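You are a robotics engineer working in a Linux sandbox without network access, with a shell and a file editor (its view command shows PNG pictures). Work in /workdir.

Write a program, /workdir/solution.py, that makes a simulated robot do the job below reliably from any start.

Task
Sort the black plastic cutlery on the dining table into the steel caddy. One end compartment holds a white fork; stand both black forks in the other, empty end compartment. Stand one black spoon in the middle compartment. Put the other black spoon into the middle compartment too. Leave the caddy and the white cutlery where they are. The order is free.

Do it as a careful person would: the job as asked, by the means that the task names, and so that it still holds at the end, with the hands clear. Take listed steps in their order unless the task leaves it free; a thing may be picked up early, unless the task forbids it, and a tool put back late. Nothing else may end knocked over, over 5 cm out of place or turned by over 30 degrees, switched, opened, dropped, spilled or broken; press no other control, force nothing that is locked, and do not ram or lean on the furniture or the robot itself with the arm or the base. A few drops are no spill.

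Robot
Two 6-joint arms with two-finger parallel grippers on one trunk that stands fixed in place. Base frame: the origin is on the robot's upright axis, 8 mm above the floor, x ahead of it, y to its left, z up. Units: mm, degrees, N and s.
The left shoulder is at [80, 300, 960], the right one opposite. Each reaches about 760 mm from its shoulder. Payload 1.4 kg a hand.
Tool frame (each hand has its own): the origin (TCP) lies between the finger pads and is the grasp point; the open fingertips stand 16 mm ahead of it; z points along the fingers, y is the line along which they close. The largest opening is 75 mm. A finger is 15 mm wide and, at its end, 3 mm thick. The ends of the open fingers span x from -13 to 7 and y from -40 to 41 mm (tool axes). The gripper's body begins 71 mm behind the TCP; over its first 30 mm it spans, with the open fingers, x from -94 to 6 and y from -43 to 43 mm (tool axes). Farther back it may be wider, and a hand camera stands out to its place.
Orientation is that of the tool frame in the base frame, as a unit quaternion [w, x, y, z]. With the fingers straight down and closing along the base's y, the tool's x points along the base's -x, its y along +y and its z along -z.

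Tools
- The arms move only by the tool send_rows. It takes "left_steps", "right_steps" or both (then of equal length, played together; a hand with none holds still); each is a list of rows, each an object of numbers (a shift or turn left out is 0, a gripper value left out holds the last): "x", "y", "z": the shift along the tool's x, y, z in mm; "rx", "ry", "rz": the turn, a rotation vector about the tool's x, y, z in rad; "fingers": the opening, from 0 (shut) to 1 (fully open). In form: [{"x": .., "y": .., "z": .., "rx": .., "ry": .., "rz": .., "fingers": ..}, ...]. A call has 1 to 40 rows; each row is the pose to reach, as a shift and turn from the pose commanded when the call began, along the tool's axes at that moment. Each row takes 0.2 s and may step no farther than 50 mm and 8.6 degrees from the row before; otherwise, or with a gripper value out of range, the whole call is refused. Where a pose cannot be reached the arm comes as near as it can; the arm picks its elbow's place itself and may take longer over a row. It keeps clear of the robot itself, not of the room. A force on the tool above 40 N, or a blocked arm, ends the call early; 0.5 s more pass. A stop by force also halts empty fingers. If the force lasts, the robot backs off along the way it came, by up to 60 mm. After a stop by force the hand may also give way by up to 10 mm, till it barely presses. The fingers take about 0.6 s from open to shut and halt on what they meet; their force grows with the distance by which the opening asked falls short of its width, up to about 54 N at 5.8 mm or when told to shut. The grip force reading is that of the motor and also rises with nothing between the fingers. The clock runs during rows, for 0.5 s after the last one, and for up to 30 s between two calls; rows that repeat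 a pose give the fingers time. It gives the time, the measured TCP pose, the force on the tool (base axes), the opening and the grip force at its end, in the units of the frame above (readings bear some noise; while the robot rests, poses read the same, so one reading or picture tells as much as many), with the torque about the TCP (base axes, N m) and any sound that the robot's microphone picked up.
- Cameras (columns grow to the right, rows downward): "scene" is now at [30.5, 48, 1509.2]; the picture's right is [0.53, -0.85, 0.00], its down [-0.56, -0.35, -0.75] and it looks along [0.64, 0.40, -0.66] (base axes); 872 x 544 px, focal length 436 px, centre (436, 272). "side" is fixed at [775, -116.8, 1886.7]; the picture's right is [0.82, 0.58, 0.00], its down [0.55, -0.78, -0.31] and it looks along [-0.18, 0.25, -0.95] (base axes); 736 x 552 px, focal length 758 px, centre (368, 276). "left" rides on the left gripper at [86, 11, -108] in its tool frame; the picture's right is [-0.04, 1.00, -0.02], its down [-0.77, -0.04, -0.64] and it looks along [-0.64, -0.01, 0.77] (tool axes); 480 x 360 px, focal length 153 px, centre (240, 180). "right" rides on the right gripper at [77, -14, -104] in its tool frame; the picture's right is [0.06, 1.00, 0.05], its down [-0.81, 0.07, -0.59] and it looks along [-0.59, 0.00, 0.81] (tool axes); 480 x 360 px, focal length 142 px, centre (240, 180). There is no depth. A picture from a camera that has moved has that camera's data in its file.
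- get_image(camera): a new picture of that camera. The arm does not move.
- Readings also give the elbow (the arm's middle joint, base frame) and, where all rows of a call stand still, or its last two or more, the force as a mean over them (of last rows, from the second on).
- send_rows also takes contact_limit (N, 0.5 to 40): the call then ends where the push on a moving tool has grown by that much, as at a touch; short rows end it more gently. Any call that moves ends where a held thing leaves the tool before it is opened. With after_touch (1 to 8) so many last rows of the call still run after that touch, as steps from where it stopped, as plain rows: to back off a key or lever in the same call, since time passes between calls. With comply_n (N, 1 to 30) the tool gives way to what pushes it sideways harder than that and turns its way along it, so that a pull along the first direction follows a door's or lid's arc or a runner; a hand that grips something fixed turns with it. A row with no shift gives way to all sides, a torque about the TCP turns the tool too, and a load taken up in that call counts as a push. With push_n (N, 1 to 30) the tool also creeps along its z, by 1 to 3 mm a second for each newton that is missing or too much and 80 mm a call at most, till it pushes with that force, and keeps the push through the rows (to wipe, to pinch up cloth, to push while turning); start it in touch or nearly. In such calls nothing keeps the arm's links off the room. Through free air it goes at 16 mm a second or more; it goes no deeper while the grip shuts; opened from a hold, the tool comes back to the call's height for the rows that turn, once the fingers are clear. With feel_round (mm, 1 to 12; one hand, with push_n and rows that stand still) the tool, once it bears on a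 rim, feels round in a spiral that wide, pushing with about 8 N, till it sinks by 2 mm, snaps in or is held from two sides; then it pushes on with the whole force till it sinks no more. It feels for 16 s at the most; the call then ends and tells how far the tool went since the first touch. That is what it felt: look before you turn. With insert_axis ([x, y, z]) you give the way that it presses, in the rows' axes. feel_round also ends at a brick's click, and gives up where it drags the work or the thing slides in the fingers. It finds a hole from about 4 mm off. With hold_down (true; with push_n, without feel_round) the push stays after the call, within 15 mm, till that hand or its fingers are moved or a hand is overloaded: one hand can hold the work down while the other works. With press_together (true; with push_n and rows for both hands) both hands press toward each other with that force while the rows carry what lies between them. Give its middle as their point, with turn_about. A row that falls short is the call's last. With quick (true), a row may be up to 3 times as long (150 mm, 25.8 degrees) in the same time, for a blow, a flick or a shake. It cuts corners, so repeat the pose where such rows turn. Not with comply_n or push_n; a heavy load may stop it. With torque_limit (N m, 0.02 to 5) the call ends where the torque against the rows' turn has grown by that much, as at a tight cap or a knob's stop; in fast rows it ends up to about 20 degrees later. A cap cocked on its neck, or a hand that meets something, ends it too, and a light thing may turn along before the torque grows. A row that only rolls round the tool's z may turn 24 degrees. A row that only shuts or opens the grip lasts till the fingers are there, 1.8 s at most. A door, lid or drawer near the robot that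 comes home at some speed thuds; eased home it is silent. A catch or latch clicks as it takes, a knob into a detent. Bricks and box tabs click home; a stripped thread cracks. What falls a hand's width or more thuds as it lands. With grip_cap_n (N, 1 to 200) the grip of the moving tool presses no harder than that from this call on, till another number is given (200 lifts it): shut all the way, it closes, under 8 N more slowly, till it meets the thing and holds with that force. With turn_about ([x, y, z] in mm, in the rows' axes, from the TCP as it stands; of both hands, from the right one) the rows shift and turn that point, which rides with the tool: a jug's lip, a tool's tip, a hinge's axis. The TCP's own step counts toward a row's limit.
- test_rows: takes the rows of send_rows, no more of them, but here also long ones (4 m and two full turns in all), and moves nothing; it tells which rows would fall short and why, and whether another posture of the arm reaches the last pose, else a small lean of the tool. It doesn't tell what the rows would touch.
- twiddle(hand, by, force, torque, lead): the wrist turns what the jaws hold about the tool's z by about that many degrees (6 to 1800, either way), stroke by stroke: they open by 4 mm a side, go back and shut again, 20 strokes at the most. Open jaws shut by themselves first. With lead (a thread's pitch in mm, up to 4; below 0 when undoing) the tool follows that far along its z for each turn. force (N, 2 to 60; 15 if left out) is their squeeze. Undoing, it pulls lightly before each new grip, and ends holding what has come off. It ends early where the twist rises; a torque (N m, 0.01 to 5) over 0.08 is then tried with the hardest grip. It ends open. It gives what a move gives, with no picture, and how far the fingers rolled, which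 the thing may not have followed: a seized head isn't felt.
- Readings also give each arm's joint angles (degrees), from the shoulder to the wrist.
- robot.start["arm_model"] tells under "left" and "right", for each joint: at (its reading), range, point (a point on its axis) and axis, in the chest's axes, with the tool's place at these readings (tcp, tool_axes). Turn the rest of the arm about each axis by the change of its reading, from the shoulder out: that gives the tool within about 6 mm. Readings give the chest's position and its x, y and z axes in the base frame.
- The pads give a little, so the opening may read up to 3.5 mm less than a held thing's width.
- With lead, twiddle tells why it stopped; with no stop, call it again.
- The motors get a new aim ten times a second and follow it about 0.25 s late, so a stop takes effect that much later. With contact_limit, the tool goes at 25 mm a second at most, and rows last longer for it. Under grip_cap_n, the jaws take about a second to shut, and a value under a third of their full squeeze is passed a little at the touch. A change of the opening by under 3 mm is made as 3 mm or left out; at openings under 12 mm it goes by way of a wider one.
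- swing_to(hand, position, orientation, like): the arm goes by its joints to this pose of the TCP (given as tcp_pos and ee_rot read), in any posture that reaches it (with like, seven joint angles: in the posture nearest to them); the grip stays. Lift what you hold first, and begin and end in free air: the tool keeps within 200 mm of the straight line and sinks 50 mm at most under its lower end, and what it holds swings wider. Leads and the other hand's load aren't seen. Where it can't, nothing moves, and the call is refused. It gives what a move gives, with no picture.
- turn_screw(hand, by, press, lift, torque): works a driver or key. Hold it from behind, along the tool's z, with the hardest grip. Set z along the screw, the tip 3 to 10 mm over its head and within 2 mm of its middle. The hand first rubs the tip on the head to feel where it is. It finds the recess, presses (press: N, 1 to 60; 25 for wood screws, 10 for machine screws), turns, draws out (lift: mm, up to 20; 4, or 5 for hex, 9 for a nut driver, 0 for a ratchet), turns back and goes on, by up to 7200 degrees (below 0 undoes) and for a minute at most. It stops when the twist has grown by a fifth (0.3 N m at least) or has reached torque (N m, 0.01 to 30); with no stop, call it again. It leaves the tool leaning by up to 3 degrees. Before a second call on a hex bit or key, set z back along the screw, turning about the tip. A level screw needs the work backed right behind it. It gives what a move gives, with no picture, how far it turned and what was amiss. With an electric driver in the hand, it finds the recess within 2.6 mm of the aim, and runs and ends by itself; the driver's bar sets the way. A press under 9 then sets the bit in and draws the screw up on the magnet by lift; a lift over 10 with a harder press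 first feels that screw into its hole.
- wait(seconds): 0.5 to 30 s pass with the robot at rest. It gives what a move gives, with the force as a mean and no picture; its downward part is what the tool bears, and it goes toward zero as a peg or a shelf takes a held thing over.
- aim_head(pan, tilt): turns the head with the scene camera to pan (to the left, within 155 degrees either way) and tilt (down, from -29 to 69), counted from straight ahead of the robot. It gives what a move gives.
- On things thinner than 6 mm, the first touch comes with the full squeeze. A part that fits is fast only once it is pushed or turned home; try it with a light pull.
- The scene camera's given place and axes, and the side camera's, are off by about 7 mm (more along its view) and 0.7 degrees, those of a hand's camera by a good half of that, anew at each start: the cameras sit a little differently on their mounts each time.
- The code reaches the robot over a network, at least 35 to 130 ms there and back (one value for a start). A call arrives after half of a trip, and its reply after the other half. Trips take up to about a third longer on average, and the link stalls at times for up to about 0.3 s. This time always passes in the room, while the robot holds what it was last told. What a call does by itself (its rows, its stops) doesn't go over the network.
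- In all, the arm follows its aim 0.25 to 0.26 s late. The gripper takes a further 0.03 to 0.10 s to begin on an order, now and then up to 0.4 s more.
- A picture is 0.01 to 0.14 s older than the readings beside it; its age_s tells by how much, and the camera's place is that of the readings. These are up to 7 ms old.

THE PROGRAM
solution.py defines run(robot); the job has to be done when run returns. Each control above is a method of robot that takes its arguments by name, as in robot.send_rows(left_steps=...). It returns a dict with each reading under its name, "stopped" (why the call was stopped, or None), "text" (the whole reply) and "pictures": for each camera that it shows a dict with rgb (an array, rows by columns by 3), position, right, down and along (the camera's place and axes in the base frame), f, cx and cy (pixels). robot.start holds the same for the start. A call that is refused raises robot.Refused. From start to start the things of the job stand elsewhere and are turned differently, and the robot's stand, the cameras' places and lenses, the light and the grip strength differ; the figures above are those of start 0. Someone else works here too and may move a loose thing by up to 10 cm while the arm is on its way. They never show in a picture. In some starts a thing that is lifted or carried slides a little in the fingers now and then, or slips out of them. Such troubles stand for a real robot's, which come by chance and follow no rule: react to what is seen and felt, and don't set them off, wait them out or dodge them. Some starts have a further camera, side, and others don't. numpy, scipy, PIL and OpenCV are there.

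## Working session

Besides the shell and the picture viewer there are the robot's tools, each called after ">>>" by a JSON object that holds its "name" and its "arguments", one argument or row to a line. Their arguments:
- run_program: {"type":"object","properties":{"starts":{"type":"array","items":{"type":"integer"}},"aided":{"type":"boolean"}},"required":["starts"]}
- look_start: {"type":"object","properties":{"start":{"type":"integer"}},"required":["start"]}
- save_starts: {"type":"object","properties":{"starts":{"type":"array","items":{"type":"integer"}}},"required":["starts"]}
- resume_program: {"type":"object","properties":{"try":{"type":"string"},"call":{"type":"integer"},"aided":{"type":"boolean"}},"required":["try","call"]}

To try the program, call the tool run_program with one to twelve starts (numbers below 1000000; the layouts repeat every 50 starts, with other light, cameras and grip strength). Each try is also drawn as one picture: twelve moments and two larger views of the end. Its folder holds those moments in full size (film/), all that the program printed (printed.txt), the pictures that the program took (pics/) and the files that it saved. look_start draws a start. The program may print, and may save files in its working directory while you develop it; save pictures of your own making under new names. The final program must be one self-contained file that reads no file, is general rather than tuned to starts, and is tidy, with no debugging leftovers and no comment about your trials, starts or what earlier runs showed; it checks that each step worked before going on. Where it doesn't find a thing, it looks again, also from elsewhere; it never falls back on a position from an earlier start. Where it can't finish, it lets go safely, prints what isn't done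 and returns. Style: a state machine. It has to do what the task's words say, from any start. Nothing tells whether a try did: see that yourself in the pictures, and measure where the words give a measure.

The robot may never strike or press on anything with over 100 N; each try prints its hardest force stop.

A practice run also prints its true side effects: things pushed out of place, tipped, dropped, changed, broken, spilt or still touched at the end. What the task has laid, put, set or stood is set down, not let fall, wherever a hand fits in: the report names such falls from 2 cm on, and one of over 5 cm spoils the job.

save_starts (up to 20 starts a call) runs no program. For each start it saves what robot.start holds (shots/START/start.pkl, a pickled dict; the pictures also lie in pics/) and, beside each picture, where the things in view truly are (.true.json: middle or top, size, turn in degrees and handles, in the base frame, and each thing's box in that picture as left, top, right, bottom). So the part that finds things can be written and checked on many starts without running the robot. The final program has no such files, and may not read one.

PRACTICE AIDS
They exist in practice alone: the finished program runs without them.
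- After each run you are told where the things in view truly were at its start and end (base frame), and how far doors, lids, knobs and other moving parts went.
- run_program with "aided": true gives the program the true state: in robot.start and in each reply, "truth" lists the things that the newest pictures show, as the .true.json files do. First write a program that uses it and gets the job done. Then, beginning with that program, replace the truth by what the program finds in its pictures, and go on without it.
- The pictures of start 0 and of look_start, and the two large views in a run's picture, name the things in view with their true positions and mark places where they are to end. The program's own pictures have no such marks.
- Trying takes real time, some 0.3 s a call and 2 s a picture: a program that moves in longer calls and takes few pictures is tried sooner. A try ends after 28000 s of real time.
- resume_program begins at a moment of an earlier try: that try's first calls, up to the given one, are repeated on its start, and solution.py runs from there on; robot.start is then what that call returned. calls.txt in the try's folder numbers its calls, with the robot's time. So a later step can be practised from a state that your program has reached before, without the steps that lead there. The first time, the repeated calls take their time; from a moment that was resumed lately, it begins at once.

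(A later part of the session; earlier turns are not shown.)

View /workdir/tmp/m.png

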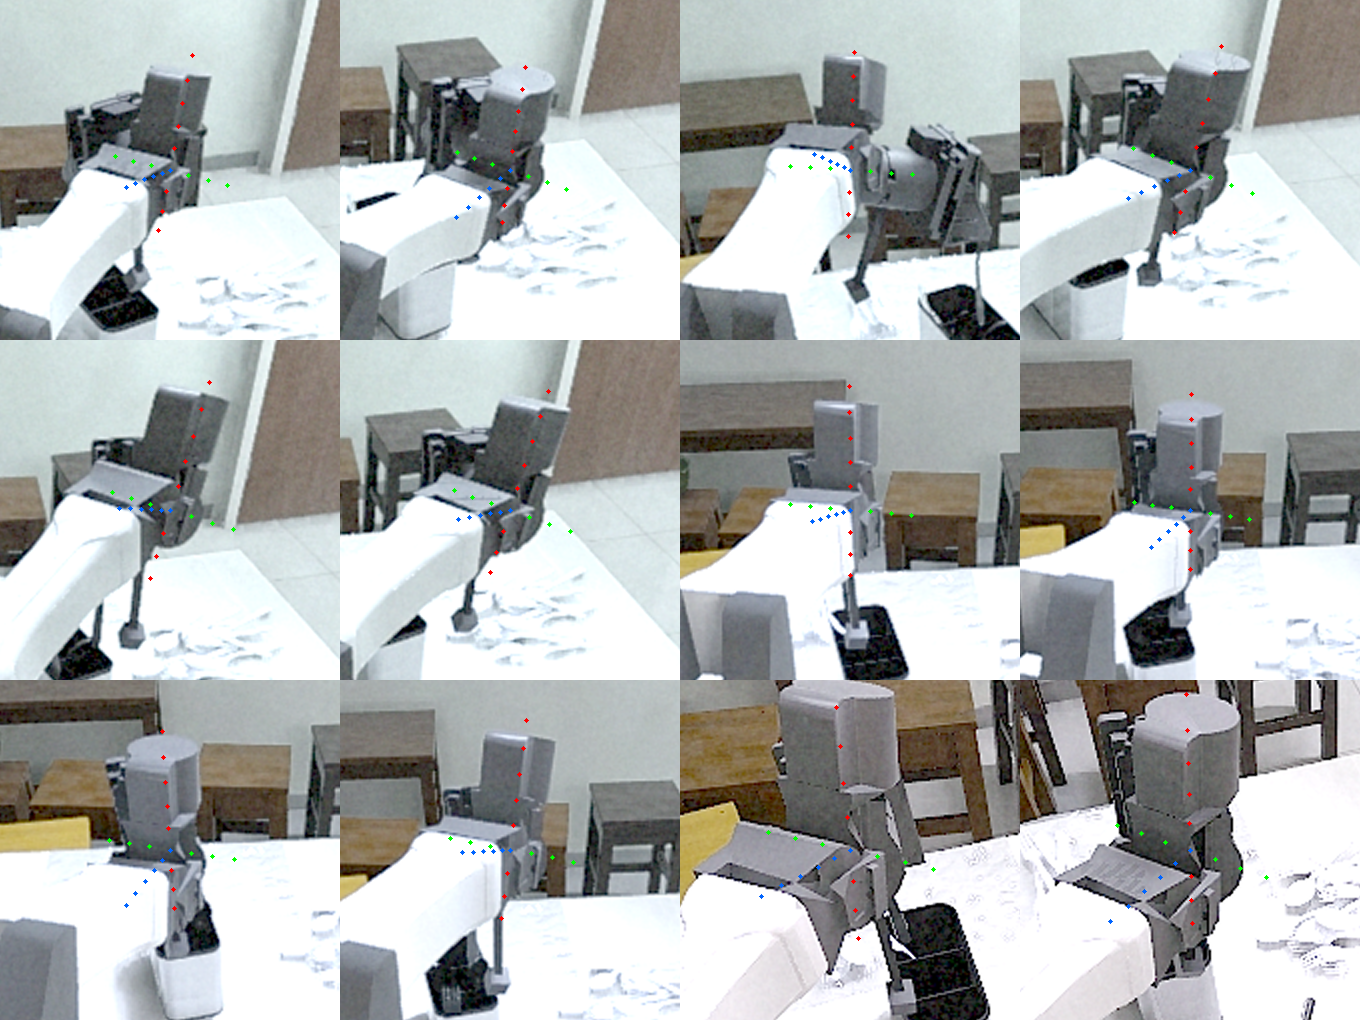

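```bash
cd /workdir; wc -l parts/*.py; cat parts/10_geometry.py parts/20_shapes.py
```

```text
  192 parts/10_geometry.py
  141 parts/20_shapes.py
  192 parts/30_vision.py
  110 parts/40_belief.py
  131 parts/50_arm.py
  258 parts/60_world.py
  232 parts/70_planner.py
  313 parts/80_sorter.py
  105 parts/99_dev.py
 1674 total
"""Sort the black forks and spoons into the steel caddy, handles down.

The head camera finds the caddy and the cutlery. Their outlines are then fitted in every
picture, which refines one estimate of the table, the things and the errors of the arms and
cameras. Each piece is pinched by the sides of its head, turned upright and lowered to the floor
of its compartment. A piece that cannot be taken that way is first laid down in a better place.
The states are the methods of Sorter. Units are mm, degrees and N; poses are 4 x 4 matrices.
"""
import contextlib
import itertools
from dataclasses import dataclass

import cv2
import numpy as np
from scipy import ndimage
from scipy.spatial.transform import Rotation


# ---------------------------------------------------------------- geometry

def shift(x=0.0, y=0.0, z=0.0):
    offset = np.stack(np.broadcast_arrays(x, y, z), -1)
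    pose = np.tile(np.eye(4), offset.shape[:-1] + (1, 1))
    pose[..., :3, 3] = offset
    return pose


def spin(axis, degrees):
    angle = np.radians(degrees)
    i, j = {"x": (1, 2), "y": (2, 0), "z": (0, 1)}[axis]
    pose = np.tile(np.eye(4), np.shape(angle) + (1, 1))
    pose[..., i, i] = pose[..., j, j] = np.cos(angle)
    pose[..., j, i] = np.sin(angle)
    pose[..., i, j] = -np.sin(angle)
    return pose


def enlarge(scale):
    return np.diag([scale, scale, scale, 1.0])


def from_six(six):
    """Pose from a shift and a rotation vector in degrees."""
    pose = shift(*six[:3])
    pose[:3, :3] = cv2.Rodrigues(np.radians(np.asarray(six[3:], float)))[0]
    return pose


def to_six(pose):
    return np.r_[pose[:3, 3], Rotation.from_matrix(pose[:3, :3]).as_rotvec(degrees=True)]


def between(start, goal):
    """The goal pose in the frame of the start pose."""
    return np.linalg.inv(start) @ goal


def steps_apart(start, goal, length, angle):
    """How many steps of this length and angle lie between two poses."""
    step = to_six(between(start, goal))
    return max(norm(step[:3]) / length, norm(step[3:]) / angle)


def line(start, goal, length, angle):
    """Poses that lead straight to the goal, in steps of at most this length and angle."""
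    step, count = to_six(between(start, goal)), int(steps_apart(start, goal, length, angle)) + 1
    return [start @ from_six(step * k / count) for k in range(1, count + 1)]


def apply(pose, points):
    return np.asarray(points) @ np.swapaxes(pose[..., :3, :3], -1, -2) + pose[..., None, :3, 3]


def place(pose, balls):
    """Like apply, for rows of x, y, z and radius."""
    points = apply(pose, balls[..., :3])
    return np.concatenate([points, np.broadcast_to(balls[..., 3:], points.shape[:-1] + (1,))], -1)


def norm(v):
    return np.linalg.norm(v, axis=-1)


def unit(v):
    return v / np.maximum(norm(v), 1e-9)[..., None]


def wrap(degrees):
    return (degrees + 180.0) % 360.0 - 180.0


def bearing(v):
    return np.degrees(np.arctan2(v[1], v[0]))


def combinations(*values):
    """One array per argument, which together list all combinations."""
    return np.array(list(itertools.product(*values)), float).T


def resample(corners, step):
    """Evenly spaced rows along a polyline; the first three columns set the distance."""
    corners = np.asarray(corners, float)
    run = np.r_[0, np.cumsum(norm(np.diff(corners[:, :3], axis=0)))]
    at = np.linspace(0, run[-1], int(np.ceil(run[-1] / step)) + 1)
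    return np.stack([np.interp(at, run, column) for column in corners.T], -1)


def box_distance(points, low, high):
    outside = np.maximum(np.asarray(low) - points, points - np.asarray(high))
    return norm(np.maximum(outside, 0)) + np.minimum(outside.max(-1), 0)


def segment_distance(points, a, b):
    share = np.clip((points - a) @ (b - a) / ((b - a) @ (b - a)), 0, 1)
    return norm(points - a - share[..., None] * (b - a))


def prism_distance(sideways, above):
    """Distance to an upright prism, from the distances to its outline and to its top."""
    return box_distance(np.stack([sideways, above], -1), -np.inf, 0.0)


class Kinematics:
    """One arm: yaw, three parallel pitch joints, a side bend and a roll."""
    OFFSET, UPPER, FORE, FORE_SKEW, WRIST = 20.0, 264.0, 252.2, -13.77, 74.0
    TOOL = np.array([44.0, 0.0, 166.3])
    JOINT_STIFFNESS = 80000.0  # N mm / rad, at the shoulder and the elbow

    def __init__(self, model, chest):
        self.sign = np.sign(model["axis"][0][2])
        self.root = np.array([*model["point"][0][:2], model["point"][1][2]]) + chest
        ends = np.array([self.joints(side) for side in np.array(model["range"]).T])
        self.low, self.high = ends.min(0), ends.max(0)
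        self.low[2] = 12.0 - self.FORE_SKEW  # keep the elbow bent
        self.low[0], self.high[0] = sorted(np.sign(self.root[1]) * np.array([-71, 140]))  # and clear of the trunk

    def joints(self, reading):
        q, s = reading, self.sign
        return np.array([s * q[0], q[1], q[3], q[4], s * (q[5] - 90.0), s * q[6]])

    def chain(self, joints):
        """Frames at the shoulder, the elbow, the two wrist joints and the tool."""
        q = np.moveaxis(np.asarray(joints, float), -1, 0)
        shoulder = shift(*self.root) @ spin("z", q[0]) @ shift(x=self.OFFSET)
        elbow = shoulder @ spin("y", q[1]) @ shift(z=self.UPPER)
        wrist = elbow @ spin("y", q[2] + self.FORE_SKEW) @ shift(z=self.FORE)
        hand = wrist @ spin("y", q[3] - self.FORE_SKEW) @ shift(z=self.WRIST)
        return shoulder, elbow, wrist, hand, hand @ spin("x", q[4]) @ spin("z", q[5]) @ shift(*self.TOOL)

    def forward(self, joints):
        return self.chain(joints)[-1]

    def inverse(self, pose):
        """Joint angles for tool poses, regardless of the limits; the arm is stretched where it falls short."""
        hand = pose[..., :3, 3] - pose[..., :3, :3] @ self.TOOL - self.root
        yaw = np.arctan2(hand[..., 1], hand[..., 0])
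        local = spin("z", -np.degrees(yaw)) @ pose
        bend = np.arcsin(np.clip(-local[..., 1, 2], -1, 1))
        pitch = np.arctan2(local[..., 0, 2], local[..., 2, 2]) % (2 * np.pi)
        roll = np.arctan2(local[..., 1, 0], local[..., 1, 1])
        out = norm(hand[..., :2]) - self.OFFSET - self.WRIST * np.sin(pitch)
        up = hand[..., 2] - self.WRIST * np.cos(pitch)
        cosine = (out ** 2 + up ** 2 - self.UPPER ** 2 - self.FORE ** 2) / (2 * self.UPPER * self.FORE)
        fold = np.arccos(np.clip(cosine, -1, np.cos(np.radians(9))))
        shoulder = np.arctan2(out, up) - np.arctan2(self.FORE * np.sin(fold), self.UPPER + self.FORE * np.cos(fold))
        elbow = fold - np.radians(self.FORE_SKEW)
        return np.degrees(np.stack([yaw, shoulder, elbow, pitch - shoulder - elbow, bend, roll], -1))

    def slack(self, joints):
        """Degrees left to the nearest joint limit; negative where the arm cannot go."""
        return np.minimum(joints - self.low, self.high - joints).min(-1)

    @staticmethod
    def sag(joints):
        """How far the joints yield to the arm's own weight, unseen by the motors."""
        q = np.radians(np.moveaxis(joints, -1, 0))
        pitch, none = q[1] + q[2] + q[3], np.zeros_like(q[0])
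        return 1.16 * np.stack([none, 0.5 * np.sin(q[1]), none, np.sin(pitch), np.cos(pitch) * np.sin(q[4]), none], -1)

    def dead_band(self, joints):
        """How far friction, which grows with the load, lets each joint trail its command."""
        shoulder, elbow, _, hand, _ = self.chain(joints)
        reach, forearm = (norm(hand[:2, 3] - joint[:2, 3]) for joint in (shoulder, elbow))
        return np.array([0.2, 0.1 + 0.0015 * reach, 0.28 + 0.0005 * forearm, 0.18, 0.27, 0.25])

    def give(self, joints):
        """How far the tool yields to an upward push, in mm per N."""
        shoulder, elbow, _, _, tool = self.chain(joints)
        return sum(norm(tool[:2, 3] - joint[:2, 3]) ** 2 for joint in (shoulder, elbow)) / self.JOINT_STIFFNESS


# ---------------------------------------------------------------- shapes, at scale 1
# A "part" is a convex body given by balls, as rows of x, y, z and radius.

@dataclass
class Outline:
    """Points on the border of a dark thing, with directions along it and out of it."""
    points: np.ndarray
    along: np.ndarray
    out: np.ndarray
    black: np.ndarray  # the lightest tone that the thing is known to have there, as a share of white

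    @classmethod
    def of_ring(cls, points, black=0.0):
        along = unit(np.roll(points, -1, 0) - np.roll(points, 1, 0))
        return cls(points, along, np.cross(along, [0, 0, 1]), np.full(len(points), black))

    def __getitem__(self, keep):
        return Outline(*(rows[keep] for rows in vars(self).values()))

    def __add__(self, other):
        return Outline(*(np.concatenate(pair) for pair in zip(vars(self).values(), vars(other).values())))


class Cutlery:
    """The shape of a piece as it lies: x runs from the handle to the head, z up from the table."""
    MID_HEIGHT = 6.0

    def __init__(self, kind, head, solid_to, x, half_width, height):
        self.kind, self.head, self.solid_to = kind, head, solid_to
        self.profile = np.array([x, half_width, height], float)
        self.end, self.tip = x[-1], np.array([x[0], 0, height[0] + 1.7])
        side = self.side(np.r_[x[:2], np.arange(x[2], self.end, 4.0)])
        ring = Outline.of_ring(np.vstack([side * [1, -1, 1], side[::-1]]))
        self.outline = ring[ring.points[:, 0] < solid_to + 18]
        x, radius, z = self.side(np.linspace(-self.end + 4, self.end - 6, 14)).T
        self.spine = np.c_[x, 0 * x, z, radius]

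    def face_down(self, top, slope):
        x, half_width, height = self.profile
        return Cutlery(self.kind, self.head, self.solid_to, x, half_width, top + slope * x - height)

    def side(self, x):
        """Rows of x, half width and height."""
        return np.stack([np.interp(x, self.profile[0], row) for row in self.profile], -1)

    def silhouette(self, points, eye):
        """How much the piece covers these points at its mid height, seen from the eye; tines cover about half."""
        above = self.side(points[..., 0])[..., 2:] - self.MID_HEIGHT
        x, y, _ = np.moveaxis(points + (eye - points) * above / eye[2], -1, 0)
        inside = (np.abs(y) < self.side(x)[..., 1]) & (np.abs(x) < self.end)
        return inside * np.where(x > self.solid_to, np.interp(x, [self.solid_to, self.end + 1], [0.65, 0.3]), 1.0)


FORK = Cutlery("fork", head=48.5, solid_to=47.0,
               x=[-80.5, -78.5, -74, -68, -46, -22, -2, 12, 18, 21.5, 25.5, 29.5, 33.5, 38, 46, 62, 80.5],
               half_width=[2.5, 5, 6.1, 6.5, 6, 5, 4.1, 4.1, 4.5, 5.4, 7.7, 9.5, 10.7, 11.7, 12.1, 11.3, 9.7],
               height=[1.3, 1.3, 1.5, 2, 4.3, 7.7, 10.2, 10.2, 9, 7.8, 6.2, 4.4, 2.8, 1.8, 1.8, 5.5, 11])
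SPOON = Cutlery("spoon", head=51.0, solid_to=76.7,
                x=[-76.7, -75, -71, -64, -51, -31, -11, 5, 17, 21, 25, 29, 33, 41, 49, 57, 65, 73, 76.7],
                half_width=[2.5, 4.4, 5.9, 6.4, 6.3, 5.4, 4.4, 3.7, 3.9, 4.5, 6.2, 9.8, 13, 15.9, 16.9, 15.8,
                            13.1, 7.9, 2],
                height=[1.3, 1.3, 1.5, 2, 3.5, 6.8, 9.6, 10.6, 10.3, 10.3, 10.3, 10.5, 11, 11.5, 11.5, 11.5,
                        11.5, 11.5, 11.5])
FACE_UP = FORK, SPOON
FACE_DOWN = FORK.face_down(11.0, 0.09), SPOON.face_down(12.0, 0.005)
SHAPES = FACE_UP + FACE_DOWN


class Caddy:
    """Its frame lies on the table under its middle, with x toward the white fork's end."""
    HALF, CORNER, HEIGHT, BAND = np.array([90.2, 43.9]), 20.6, 122.0, 4.5
    FLOOR, WALL, DIVIDER, CELL, HALF_CELL = 9.5, 5.0, 101.0, 57.5, 26.5
    MIDDLE = {"spoon": 0.0, "fork": -CELL}

    @classmethod
    def sideways(cls, points):
        """Distance from the outer wall, seen from above."""
        core = cls.HALF - cls.CORNER
        return box_distance(points[..., :2], -core, core) - cls.CORNER

    @classmethod
    def room(cls, points, middle):
        """How far points lie inside the walls of the compartment around this x."""
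        return np.minimum(np.where(points[..., 2] < cls.HEIGHT, -cls.sideways(points) - cls.WALL, np.inf),
                          np.where(points[..., 2] < cls.DIVIDER, cls.HALF_CELL - abs(points[..., 0] - middle), np.inf))

    @classmethod
    def ring(cls, z):
        angle = np.radians(np.arange(1, 362, 4))
        way = np.c_[np.cos(angle), np.sin(angle)]
        flat = np.sign(way) * (cls.HALF - cls.CORNER) + cls.CORNER * way
        return resample(np.c_[flat, np.full(len(flat), z)], 8.0)[:-1]

    @classmethod
    def part(cls):
        return np.pad(np.vstack([cls.ring(0.0), cls.ring(cls.HEIGHT)]), ((0, 0), (0, 1)))

    @classmethod
    def outline(cls, eye):
        """The borders of the black rim and foot, as seen from a point in the caddy's frame."""
        top, band = (Outline.of_ring(cls.ring(z), black=0.19) for z in (cls.HEIGHT, cls.HEIGHT - cls.BAND))
        foot = Outline.of_ring(cls.ring(0.0))
        facing = np.sum(foot.out * unit(eye - foot.points), -1)
        return top[facing <= 0] + band[facing > 0] + foot[facing > 0.15]


class Gripper:
    """The hand in its tool frame."""
    OPENING = 75.0
    PAD = shift(-2.0, 0.0, 8.0)
    FINGER = resample([(7, -70, 26), (7, -45, 22), (7, -10, 7), (7, 16, 3), (-5, 16, 3), (-16, 4, 5),
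                       (-36, -25, 14), (-60, -40, 20), (-94, -54, 26), (-94, -70, 26), (7, -70, 26)], 11.0)
    BODY = np.vstack([resample([(6, -43, z, 3), (6, 43, z, 3), (-94, 43, z, 3), (-94, -43, z, 3), (6, -43, z, 3)], 31.0)
                      for z in (-71, -101)])
    WRIST = resample([(-44, 0, -110, 32), (-44, 0, -166, 40)], 30.0)

    @classmethod
    def tips(cls, opening):
        return np.array([(x, y, 16.0) for x in (7, -5) for y in (-opening / 2 - 3, opening / 2 + 3)])

    @classmethod
    def parts(cls, opening):
        x, z, thickness = cls.FINGER.T
        fingers = [np.vstack([np.c_[x, side * (opening / 2 + share * thickness), z, 0 * x] for share in (0, 1)])
                   for side in (1, -1)]
        return [*fingers, cls.BODY, cls.WRIST]

    @classmethod
    def outline(cls, opening):
        """The fingers' ends as the hand's own camera sees them."""
        edges = []
        for mirror in np.array([(1, 1, 1), (1, -1, 1)]):
            for corners, step, out in (([(7, 2.9, 14), (7, 7.2, -10), (7, 19.6, -40)], 5.0, (0, 1, 0)),
                                       ([(-7.1, 0, 12), (-14.3, 0, 4), (-33, 0, -25)], 6.0, (0, -1, 0)),
                                       ([(7, 1, 16), (7, 2, 16)], 0.5, (0, 0, 1))):
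                points = (resample(corners, step) + [0, opening / 2, 0]) * mirror
                along = unit(np.gradient(points, axis=0))
                edges.append(Outline(points, along, 0 * points + out * mirror, np.zeros(len(points))))
        return sum(edges[1:], edges[0])
```

```bash
cd /workdir; cat parts/70_planner.py
```

```text
# ---------------------------------------------------------------- planning

def shortfall(value, wanted):
    """A cost that is 0 from the wanted value on, and 10 at zero."""
    return 10.0 * np.maximum(1.0 - value / wanted, 0.0) ** 2


class Planner:
    """Chooses poses and paths that an arm can reach and that keep clear of everything."""
    SPARE = 18.0  # how much wider than a piece the fingers open to take it
    RELEASE = 10.0  # and to let it go
    HOVER = 18.0

    def __init__(self, world):
        self.world = world
        self.failed = []  # shapes and grips that have come to nothing since the last success
        self.blocked = []  # places in the caddy's frame where the held piece would not go down

    def load(self, arm, opening=None):
        """The hand and what it holds, as balls in the tool frame."""
        world, parts = self.world, arm.hand_parts(arm.opening if opening is None else opening)
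        if world.held and world.held.arm is arm:
            parts.append(place(world.in_hand(), world.held.piece.shape.spine * world.scale))
        return np.vstack(parts)

    def strain(self, arm, poses, balls, gap, but=None):
        """The cost of each run of tool poses: it grows near joint limits and obstacles."""
        slack = arm.slack(arm.angles_for(poses)).min(-1)
        cost, reached = np.full(slack.shape, np.inf), slack > 1.0
        if reached.any():
            clearance = self.world.clearance(place(poses[reached], balls), but).min(-1)
            cost[reached] = shortfall(slack[reached], 12.0) + shortfall(clearance, gap) + shortfall(clearance + 3, 1.5)
        return cost

    def route(self, arm, goal):
        """Joint angles on the way to the goal's, with the shoulder raised as far as needed."""
        share, lifts = np.linspace(0, 1, 41)[:, None], np.array([0, 3, 6, 10, 15, 22, 30, 40])
        paths = arm.angles + share * (goal - arm.angles) + np.zeros((len(lifts), 1, 1))
        paths[..., 1] -= lifts[:, None] * np.sin(np.pi * share.T) ** 0.7
        paths[..., 1] = np.maximum(paths[..., 1], min(arm.angles[1], goal[1], -25.0))
        balls = place(arm.tool_at(paths), self.load(arm))
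        gap = np.minimum(self.world.clearance(balls), (balls[..., 2] - balls[..., 3]).min(-1) - self.world.table)
        return paths[np.argmin(shortfall(gap, 45.0).sum(1) + 0.2 * lifts)]

    def lifted(self, arm, pose, height):
        """A pose that high over this one, drawn back or tipped outward where the joints need it."""
        back, tip = combinations([0, 0.25, 0.5, 0.8], [0, 0.1, 0.2, 0.3])
        radial = shift(*pose[:3, 3]) @ spin("z", bearing(pose[:3, 3] - arm.root))
        poses = radial @ shift(-back * height, 0, height) @ spin("y", -tip * height) @ between(radial, pose)
        return poses[np.argmin(self.strain(arm, poses[:, None], self.load(arm), 25.0) + 2 * back + 5 * tip)]

    def lookout(self, arm, target, steepness):
        """Joint angles at which the hand's camera sees the target beside the fingers, about that steeply."""
        pitch, turn, aside, distance = combinations(np.arange(20, 101, 10), [-20, 0, 20], [-0.5, 0.5],
                                                    [260, 310, 370, 440, 520, 620, 750, 900])
        heading = bearing(target - arm.root) + turn - np.degrees(aside)
        offset = arm.camera[:3, 3] + distance[:, None] * unit(np.c_[0 * aside - 0.25, aside, 0 * aside + 1])
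        poses = shift(*target) @ spin("z", heading) @ spin("y", 90 + pitch) @ shift(*-offset.T)
        cost = (3 * self.strain(arm, poses[:, None], self.load(arm), 70.0) + 0.03 * distance + 0.02 * np.abs(turn)
                + 0.15 * np.abs(pitch - steepness) + 5 * shortfall(poses[:, 2, 3] - self.world.table - 130, 70.0))
        cost += 2 * shortfall(norm(poses[:, :3, 3] - arm.tool()[:3, 3]), 150.0)  # a new view tells more
        if self.world.held:  # stay over the table
            cost += shortfall(self.world.top.lookup(self.world.inland, (poses @ self.world.in_hand())[:, :3, 3]), 120.0)
        return arm.angles_for(poses[np.argmin(cost)])

    def grips(self, shape, x, turn, tilt, roll):
        """Tool poses in a piece's frame with the fingertips on the table, and what they cost."""
        _, half_width, height = shape.side(x) * self.world.scale
        turn, tilt, roll = combinations(turn, tilt, roll)
        poses = (shift(x * self.world.scale) @ spin("x", roll) @ spin("z", turn) @ spin("y", 180 + tilt)
                 @ np.linalg.inv(Gripper.PAD))
        poses[:, 2, 3] -= apply(poses, Gripper.tips(2 * half_width))[..., 2].min(1)
        skew = 2 * half_width * np.sin(np.radians(np.abs(roll))) / height
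        cost, holds = 8 * skew + 0.02 * roll ** 2, skew < 0.6
        return poses[holds], 2 * half_width, cost[holds], tilt[holds]

    def grasp_strain(self, arm, piece, poses, width):
        """The cost of going down to each of these tool poses, where only the fingertips may near the table."""
        hand = np.vstack(arm.hand_parts(width + self.SPARE))
        upper = place(poses, hand[hand[:, 2] < -30])
        return (self.strain(arm, np.stack([poses, shift(z=self.HOVER) @ poses], -3), hand, 12.0, but=piece)
                + 5 * shortfall((upper[..., 2] - upper[..., 3]).min(-1) - self.world.table, 14.0))

    def seats(self, shape, heading, side):
        """Poses in the caddy's frame, at scale 1, of a piece that stands in a near corner of its compartment.

        They are given for the tip of the handle. Its weight just tips the piece toward the hand, against the wall;
        with more lean it would slide on the smooth floor. The cost prefers free corners, met squarely.
        """
        middle, others = Caddy.MIDDLE[shape.kind], self.world.standing[shape.kind]
        lean = 3.8 + np.degrees((shape.tip[2] - shape.MID_HEIGHT) / shape.end)
        poses = shift(middle, 0, Caddy.FLOOR) @ spin("z", heading) @ spin("x", -3 * side) @ spin("y", -90 - lean)
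        edges = shape.side(np.array([Caddy.DIVIDER, Caddy.HEIGHT]) - Caddy.FLOOR - shape.end - 2)
        touching = apply(poses, np.vstack([edges, edges * [1, -1, 1]]) - shape.tip)
        shifts = combinations(np.arange(-20, 21, 1.0), np.arange(-28, 29, 1.0), [0]).T
        fits = Caddy.room(touching[:, None] + shifts[:, None], middle).min(-1) > 0.5
        corner = spin("z", heading + 135 * side)[:, :3, 0]
        poses[:, :3, 3] += shifts[np.argmax(np.where(fits, corner @ shifts.T, -np.inf), 1)]
        cost = 12 * np.sin(np.radians(2 * heading)) ** 2
        for head in others:
            cost += 5 * shortfall(norm(poses[:, :2, 3] - head.mean(0)), 40.0)
        for point in self.blocked:
            cost += 3 * shortfall(norm(poses[:, :2, 3] - point), 25.0)
        return poses, cost

    def standing(self, arm, shape, grip, width):
        """The best way down into the caddy with this grip: its cost and its tool poses."""
        world, scale = self.world, self.world.scale
        hand = np.vstack(arm.hand_parts(width + self.RELEASE))
        away = bearing((Caddy.MIDDLE[shape.kind], 0) - between(world.frame("caddy"), shift(*arm.root))[:2, 3])
        side, turn = combinations([1, -1], np.arange(-70, 71, 10))
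        seats, cost = self.seats(shape, round(away, -1) + turn, side)
        cost += 0.03 * np.abs(turn)
        depth, slants = Caddy.HEIGHT - Caddy.FLOOR, np.array([0, 7, 14])
        rise = np.array([depth + 45, depth + 12, depth - 22, depth - 55, 28, 10, 1])
        inward = 0.7 * np.outer(Caddy.MIDDLE[shape.kind] - seats[:, 0, 3], np.interp(rise, [28, depth - 22], [0, 1]))
        pieces = shift(inward[:, None], 0, rise) @ seats[:, None, None]
        pieces = pieces @ spin("y", -np.outer(slants, rise) / depth) @ shift(*-shape.tip)
        pieces, cost = pieces.reshape(-1, len(rise), 4, 4), np.add.outer(cost, 0.1 * slants).ravel()
        room = Caddy.room(apply(pieces, shape.outline.points), Caddy.MIDDLE[shape.kind]).min((1, 2))
        tools = enlarge(scale) @ pieces @ enlarge(1 / scale) @ grip
        balls = place(tools[:, -1], hand) / scale
        lowest = np.where(Caddy.sideways(balls) < 5, balls[..., 2] - balls[..., 3], np.inf).min(1)
        short = np.maximum(Caddy.HEIGHT + 3 - lowest, 0)  # where the hand would meet the rim first
        tools = world.pose("caddy") @ shift(z=np.maximum(rise[-1] + short[:, None] - rise, 0)) @ tools
        cost += self.strain(arm, tools, hand, 10.0) + shortfall(room + 6, 6.0) + 0.6 * short
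        return cost.min(), tools[np.argmin(cost)]

    def head_grips(self, arm, shape):
        """Grips by which a piece can be stood in the caddy."""
        poses, width, cost, tilt = self.grips(shape, shape.head, [0], [4, 10, 15, 20], [-8, -4, 0, 4, 8])
        for angle in np.unique(tilt):
            level = poses[tilt == angle][np.argmin(cost[tilt == angle])]
            cost[tilt == angle] += self.standing(arm, shape, level, width)[0] + 0.1 * (20 - angle)
        return poses[np.isfinite(cost)], width, cost[np.isfinite(cost)]

    def spots(self, piece):
        """Poses in which a piece could lie on bare table within reach."""
        world = self.world
        centres = world.top.points[::13, ::13][world.bare[::13, ::13] > 25]
        centres = centres[np.min([norm((centres - arm.root)[:, :2]) for arm in world.arms.values()], 0) < 640]
        poses = (shift(*centres[:, :2].T, world.table)[:, None] @ spin("z", np.arange(0, 360, 15))).reshape(-1, 4, 4)
        spines = place(poses, piece.shape.spine * world.scale)
        gap = np.minimum((world.top.lookup(world.bare, spines) - spines[..., 3]).min(-1),
                         world.clearance(spines, but=piece))
        return poses[gap > 15], shortfall(gap[gap > 15], 60.0)

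    def resting_place(self, grip):
        """The nearest good pose in which to lay down what the hand holds."""
        spots, cost = self.spots(grip.piece)
        cost += self.grasp_strain(grip.arm, grip.piece, spots @ grip.pose, grip.width)
        cost += 0.02 * norm(spots[:, :3, 3] - grip.arm.tool()[:3, 3])
        return spots[np.argmin(cost)] if np.isfinite(cost).any() else self.world.pose(grip.piece)

    def direct(self, piece, finals):
        """Options to take a piece by its head as it lies, each as (cost, grip, None)."""
        for arm, (poses, width, cost) in finals.items():
            cost = cost + self.grasp_strain(arm, piece, self.world.pose(piece) @ poses, width)
            yield from ((c, Grip(arm, piece, pose, width), None) for c, pose in zip(cost, poses))

    def detours(self, piece, finals):
        """Options to lay a piece where it is easier to take, each as (cost, grip, new pose)."""
        spots, crowding = self.spots(piece)
        values = [np.full(len(spots), np.inf)]
        for arm, (poses, width, cost) in finals.items():
            for k in np.argsort(cost)[:8]:
                slack = arm.slack(arm.angles_for(shift(z=self.HOVER) @ spots @ poses[k]))
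                away = np.abs(norm(spots[:, :2, 3] - arm.root[:2]) - 430)
                values.append(cost[k] + np.where(slack > 4, shortfall(slack, 25.0), 40 + 0.1 * away))
        values = np.min(values, 0) + crowding + 0.01 * norm(spots[:, :2, 3] - self.world.belief[piece][:2])
        for arm, x in itertools.product(self.world.arms.values(), (5.0, -30.0, piece.shape.head)):
            poses, width, cost, tilt = self.grips(piece.shape, x, [0, 180], [-45, -35, -22, -10, 0, 10, 20, 28],
                                                  [-25, -18, -10, 0, 10, 18, 25])
            cost += (0.1 + 0.5 / max(piece.shape.side(x)[2], 2)) * np.abs(tilt) + 0.08 * abs(x)
            cost += self.grasp_strain(arm, piece, self.world.pose(piece) @ poses, width)
            for k in (k for k in np.argsort(cost)[:8] if np.isfinite(cost[k])):
                slack = arm.slack(arm.angles_for(shift(z=self.HOVER) @ spots @ poses[k]))
                best = np.argsort(values + np.where(slack > 2, shortfall(slack, 12.0), np.inf))[:12]
                total = cost[k] + values[best] + self.grasp_strain(arm, piece, spots[best] @ poses[k], width)
                yield from ((c, Grip(arm, piece, poses[k], width), spot) for c, spot in zip(total, spots[best]))

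    def rakes(self, piece):
        """Options to draw a piece nearer with the shut fingers, set either behind its neck or on its near end."""
        world, shape = self.world, piece.shape
        roots = {arm: between(world.pose(piece), shift(*arm.root))[:2, 3] for arm in world.arms.values()}
        toll = 35 * (min(map(norm, roots.values())) < 600)
        for arm, (x, y) in roots.items():
            end = world.scale * (shape.head - 8 if x > 0 else 14 - shape.end)
            for site, behind in ((shift(8) @ spin("z", 180 * (y > 0)), True),
                                 (shift(end) @ spin("z", np.copysign(90, x)), False)):
                yield from ((cost + toll, *rest) for cost, *rest in self.strokes(arm, piece, site, behind))

    def strokes(self, arm, piece, site, behind):
        """Ways to draw a piece against the y of a site in its frame, each as (cost, grip, new pose)."""
        world, lies = self.world, self.world.pose(piece)
        turn, tilt, roll = combinations(np.add.outer([0, 180], [-30, -15, 0, 15, 30]).ravel(),
                                        [-30, -15, 0, 15, 25], np.arange(0, 57, 8))
        poses = (site @ shift(y=behind * (14 + 0.15 * roll)) @ spin("x", roll) @ spin("z", turn)
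                 @ spin("y", 180 + tilt) @ shift(4 if behind else -1, 0, -16))
        poses[:, 2, 3] -= apply(poses, Gripper.tips(0.0))[..., 2].min(1)
        strain = (self.grasp_strain(arm, piece, lies @ poses, 0.0) + 20 * (1 + poses[:, 2, 2])
                  + 10 * np.abs(np.sin(np.radians(turn))) + (0 if behind else 0.4 * np.abs(tilt)))
        grip = Grip(arm, piece, poses[np.argmin(strain)], 0.0)
        aside, length = combinations([-30, -15, 0, 15, 30], [40, 70, 100, 130, 160])
        ways = -length[:, None] * (lies @ site @ spin("z", aside))[:, :2, 1]
        paths = shift(*np.multiply.outer(ways.T, [0.25, 0.5, 0.75, 1.0])) @ lies
        spines = place(paths, piece.shape.spine * world.scale)
        cost = (strain.min() + self.grasp_strain(arm, piece, paths @ grip.pose, 0.0).max(1) + 0.1 * np.abs(aside)
                + shortfall(world.clearance(spines, but=piece), 20.0).mean(1)
                + shortfall(world.top.lookup(world.inland, spines[:, -1]).min(1), 50.0) ** 2
                + 0.1 * np.abs(norm(paths[:, -1, :2, 3] - arm.root[:2]) - 520))
        yield from ((c, grip, path[-1]) for c, path in zip(cost, paths))

    def distrust(self, grip):
        return 4.0 * sum(other.arm is grip.arm and shape is grip.piece.shape
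                         and steps_apart(other.pose, grip.pose, 20, 20) < 1 for shape, other in self.failed) ** 2

    def choose(self, shape):
        """The cheapest next move for the pieces of one shape, as (cost, grip, new pose or None)."""
        pieces = [piece for piece in self.world.lying if piece.shape is shape]
        finals = {arm: self.head_grips(arm, shape) for arm in self.world.arms.values()}
        ideal = min(np.min(cost, initial=np.inf) for _, _, cost in finals.values())
        best = np.inf, None, None
        for least, toll, options in ((0, 0, (self.direct(piece, finals) for piece in pieces)),
                                     (ideal + 12, 12, (self.detours(piece, finals) for piece in pieces)),
                                     (ideal + 25, ideal + 25, (self.rakes(piece) for piece in pieces))):
            for cost, grip, spot in itertools.chain(*options) if best[0] > least else ():
                if cost + toll + self.distrust(grip) < best[0]:
                    best = cost + toll + self.distrust(grip), grip, spot
        return best
```

```bash
cd /workdir; cat parts/50_arm.py
```

```text
# ---------------------------------------------------------------- arms

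class Setback(Exception):
    """A step did not work out."""


class Arm(Kinematics):
    """Moves one arm. Its `reading` is the tool's pose by the motors, `tool()` the true pose."""
    PLAY = [1.2, 1.2, 1.2, 0.25, 0.25, 0.25]  # the error that changes with the posture
    ROW_KEYS, ROW_TIME = ("x", "y", "z", "rx", "ry", "rz"), 0.2

    def __init__(self, robot, name, belief):
        super().__init__(robot.start["arm_model"][name], np.array(robot.start["chest position"]))
        self.robot, self.name, self.belief, self.partner = robot, name, belief, None
        belief.reset((name, "joints"), 0.0, [0.4, 0.5, 0.5, 2.1, 1.4, 2.5])
        belief.reset((name, "base"), [0, 0, 0, 0, -0.7, 0], [2.5, 3.5, 2.5, 0.3, 0.3, 0.3])
        belief.reset((name, "mount"), 0.0, [2.8, 2.8, 5.5, 0.33, 0.33, 0.33])
        belief.reset((name, "play"), 0.0, self.PLAY)
        self.read(robot.start)
        self.levers = (self.forward(self.angles + np.eye(6)) - self.forward(self.angles))[:, :3, 3]
        self.command, self.trim = self.reading, np.zeros(6)
        self.camera = between(self.reading, View(name, robot.start["pictures"][name]).given)

    def read(self, reply):
        self.reading = shift(*reply[f"{self.name}_tcp_pos"])
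        self.reading[:3, :3] = Rotation.from_quat(np.roll(reply[f"{self.name}_ee_rot"], -1)).as_matrix()
        self.angles = self.joints(reply[f"{self.name}_joint angles"])
        self.rest = between(self.forward(self.angles), self.reading)
        self.opening = reply[f"{self.name}_width"]

    def base(self, angles):
        """The error of the arm's mounting.

        In the home posture it makes up for the joints' errors, but it does not change the reach of a straight arm.
        """
        error, fold = self.belief[self.name, "base"], angles[..., 2] + self.FORE_SKEW
        offset = error[:3] - self.belief[self.name, "joints"] @ self.levers
        along = (spin("z", angles[..., 0]) @ spin("y", angles[..., 1] + fold / 2))[..., :3, 2]
        pose = shift(*self.root) @ from_six(np.r_[0, 0, 0, error[3:]]) @ shift(*-self.root)
        return shift(*np.moveaxis(offset - along * (along @ offset / (1 + (fold / 21) ** 2))[..., None], -1, 0)) @ pose

    def joint_errors(self, angles):
        return self.belief[self.name, "joints"] + self.sag(angles)

    def tool_at(self, angles):
        return self.base(angles) @ self.forward(angles + self.joint_errors(angles))

    def angles_for(self, poses):
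        angles = self.inverse(between(self.base(self.inverse(poses)), poses))
        return angles - self.joint_errors(angles)

    def tool(self):
        return self.tool_at(self.angles) @ self.rest @ from_six(self.belief[self.name, "play"])

    def hand_parts(self, opening):
        """The gripper with its camera, in the tool frame."""
        x, y, z = self.camera[:3, 3]
        bracket = resample([(-15, 0, -120, 14), (x, y, z, 22)], 25.0)
        return [*Gripper.parts(opening), np.vstack([bracket, (x, y - 9, z, 22), (x, y + 9, z, 22)])]

    def parts(self):
        """The whole arm as it stands, with the hand's camera last."""
        joints = [np.r_[frame[:3, 3], radius] for frame, radius in zip(self.chain(self.angles), (60, 65, 50, 45))]
        links = [np.array(pair) for pair in zip(joints, joints[1:])]
        return links + [place(self.tool(), part) for part in self.hand_parts(self.opening)]

    def send(self, poses, opening=None, **options):
        """Command one pose after the other, in the motors' terms."""
        for first in range(0, len(poses), 40):
            rows, before = [], self.reading
            for pose in poses[first:first + 40]:
                step = to_six(between(self.command, pose))
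                rows.append(dict(zip(self.ROW_KEYS, np.r_[step[:3], np.radians(step[3:])].tolist())))
                if opening is not None:
                    rows[-1]["fingers"] = float(min(opening / Gripper.OPENING, 1.0))
            reply = self.robot.send_rows(**{f"{self.name}_steps": rows}, **options)
            self.read(reply)
            self.belief.fade((self.name, "play"), np.exp(-steps_apart(before, self.reading, 300, 60)), self.PLAY)
            failed = reply["stopped"] or steps_apart(pose, self.reading, 50, 10) > 1
            self.command = pose
            if failed or "out of reach" in reply["text"]:
                self.partner.halt(reply)
                self.halt(reply)
            if failed:
                raise Setback(reply["stopped"] or f"the {self.name} arm did not arrive")

    def halt(self, reply):
        """Command the pose that the arm has got to; after a stop, the command is otherwise not known."""
        self.read(reply)
        self.command, self.trim = self.reading, np.zeros(6)
        position, orientation, like = (reply[f"{self.name}_{key}"] for key in ("tcp_pos", "ee_rot", "joint angles"))
        with contextlib.suppress(self.robot.Refused):
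            self.read(self.robot.swing_to(hand=self.name, position=position, orientation=orientation, like=like))

    def follow(self, path, opening=None):
        """Move along a dense list of joint angles."""
        poses, self.trim = self.forward(path), np.zeros(6)
        run = np.cumsum([0.0] + [steps_apart(a, b, 32, 7) for a, b in zip(poses, poses[1:])])
        at = np.linspace(0, run[-1], int(run[-1]) + 2)[1:]
        self.send(self.forward(np.stack([np.interp(at, run, joint) for joint in path.T], -1)), opening)

    def move(self, goal, speed=100.0):
        """Move the true tool straight to the goal; the command leads each joint by what friction takes."""
        wanted = self.inverse(self.forward(self.angles) @ between(self.tool(), goal))
        lead = self.dead_band(wanted) * np.clip((wanted - self.angles) / 0.2, -1, 1) + self.trim
        start, end = self.forward([self.angles + lead, wanted + lead])
        self.send(line(self.command, start, 35, 6) + line(start, end, self.ROW_TIME * speed, 5))
        self.trim += 0.4 * np.clip(wanted - self.angles, -1, 1)

    def settle(self, goal, tolerance):
        """Correct the command until the tool rests at the goal despite friction; the height matters less."""
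        self.move(goal)
        for _ in range(4):
            level = shift(z=np.clip(self.tool()[2, 3] - goal[2, 3], -7, 7)) @ goal
            if steps_apart(self.tool(), level, tolerance, 1.2) < 1 or self.held_up():
                break
            self.move(level)

    def held_up(self):
        """Whether the tool stays farther above its command than friction accounts for."""
        return self.reading[2, 3] - self.command[2, 3] > 8 + 3 * self.give(self.angles)

    def set_opening(self, opening):
        self.send([self.command] * 2, opening)

    def pinch(self):
        """Shut gently, so that a light piece does not shoot away, and only then firmly."""
        for force in (7.0, 30.0):
            self.send([self.command] * 2, 0.0, grip_cap_n=force)
```

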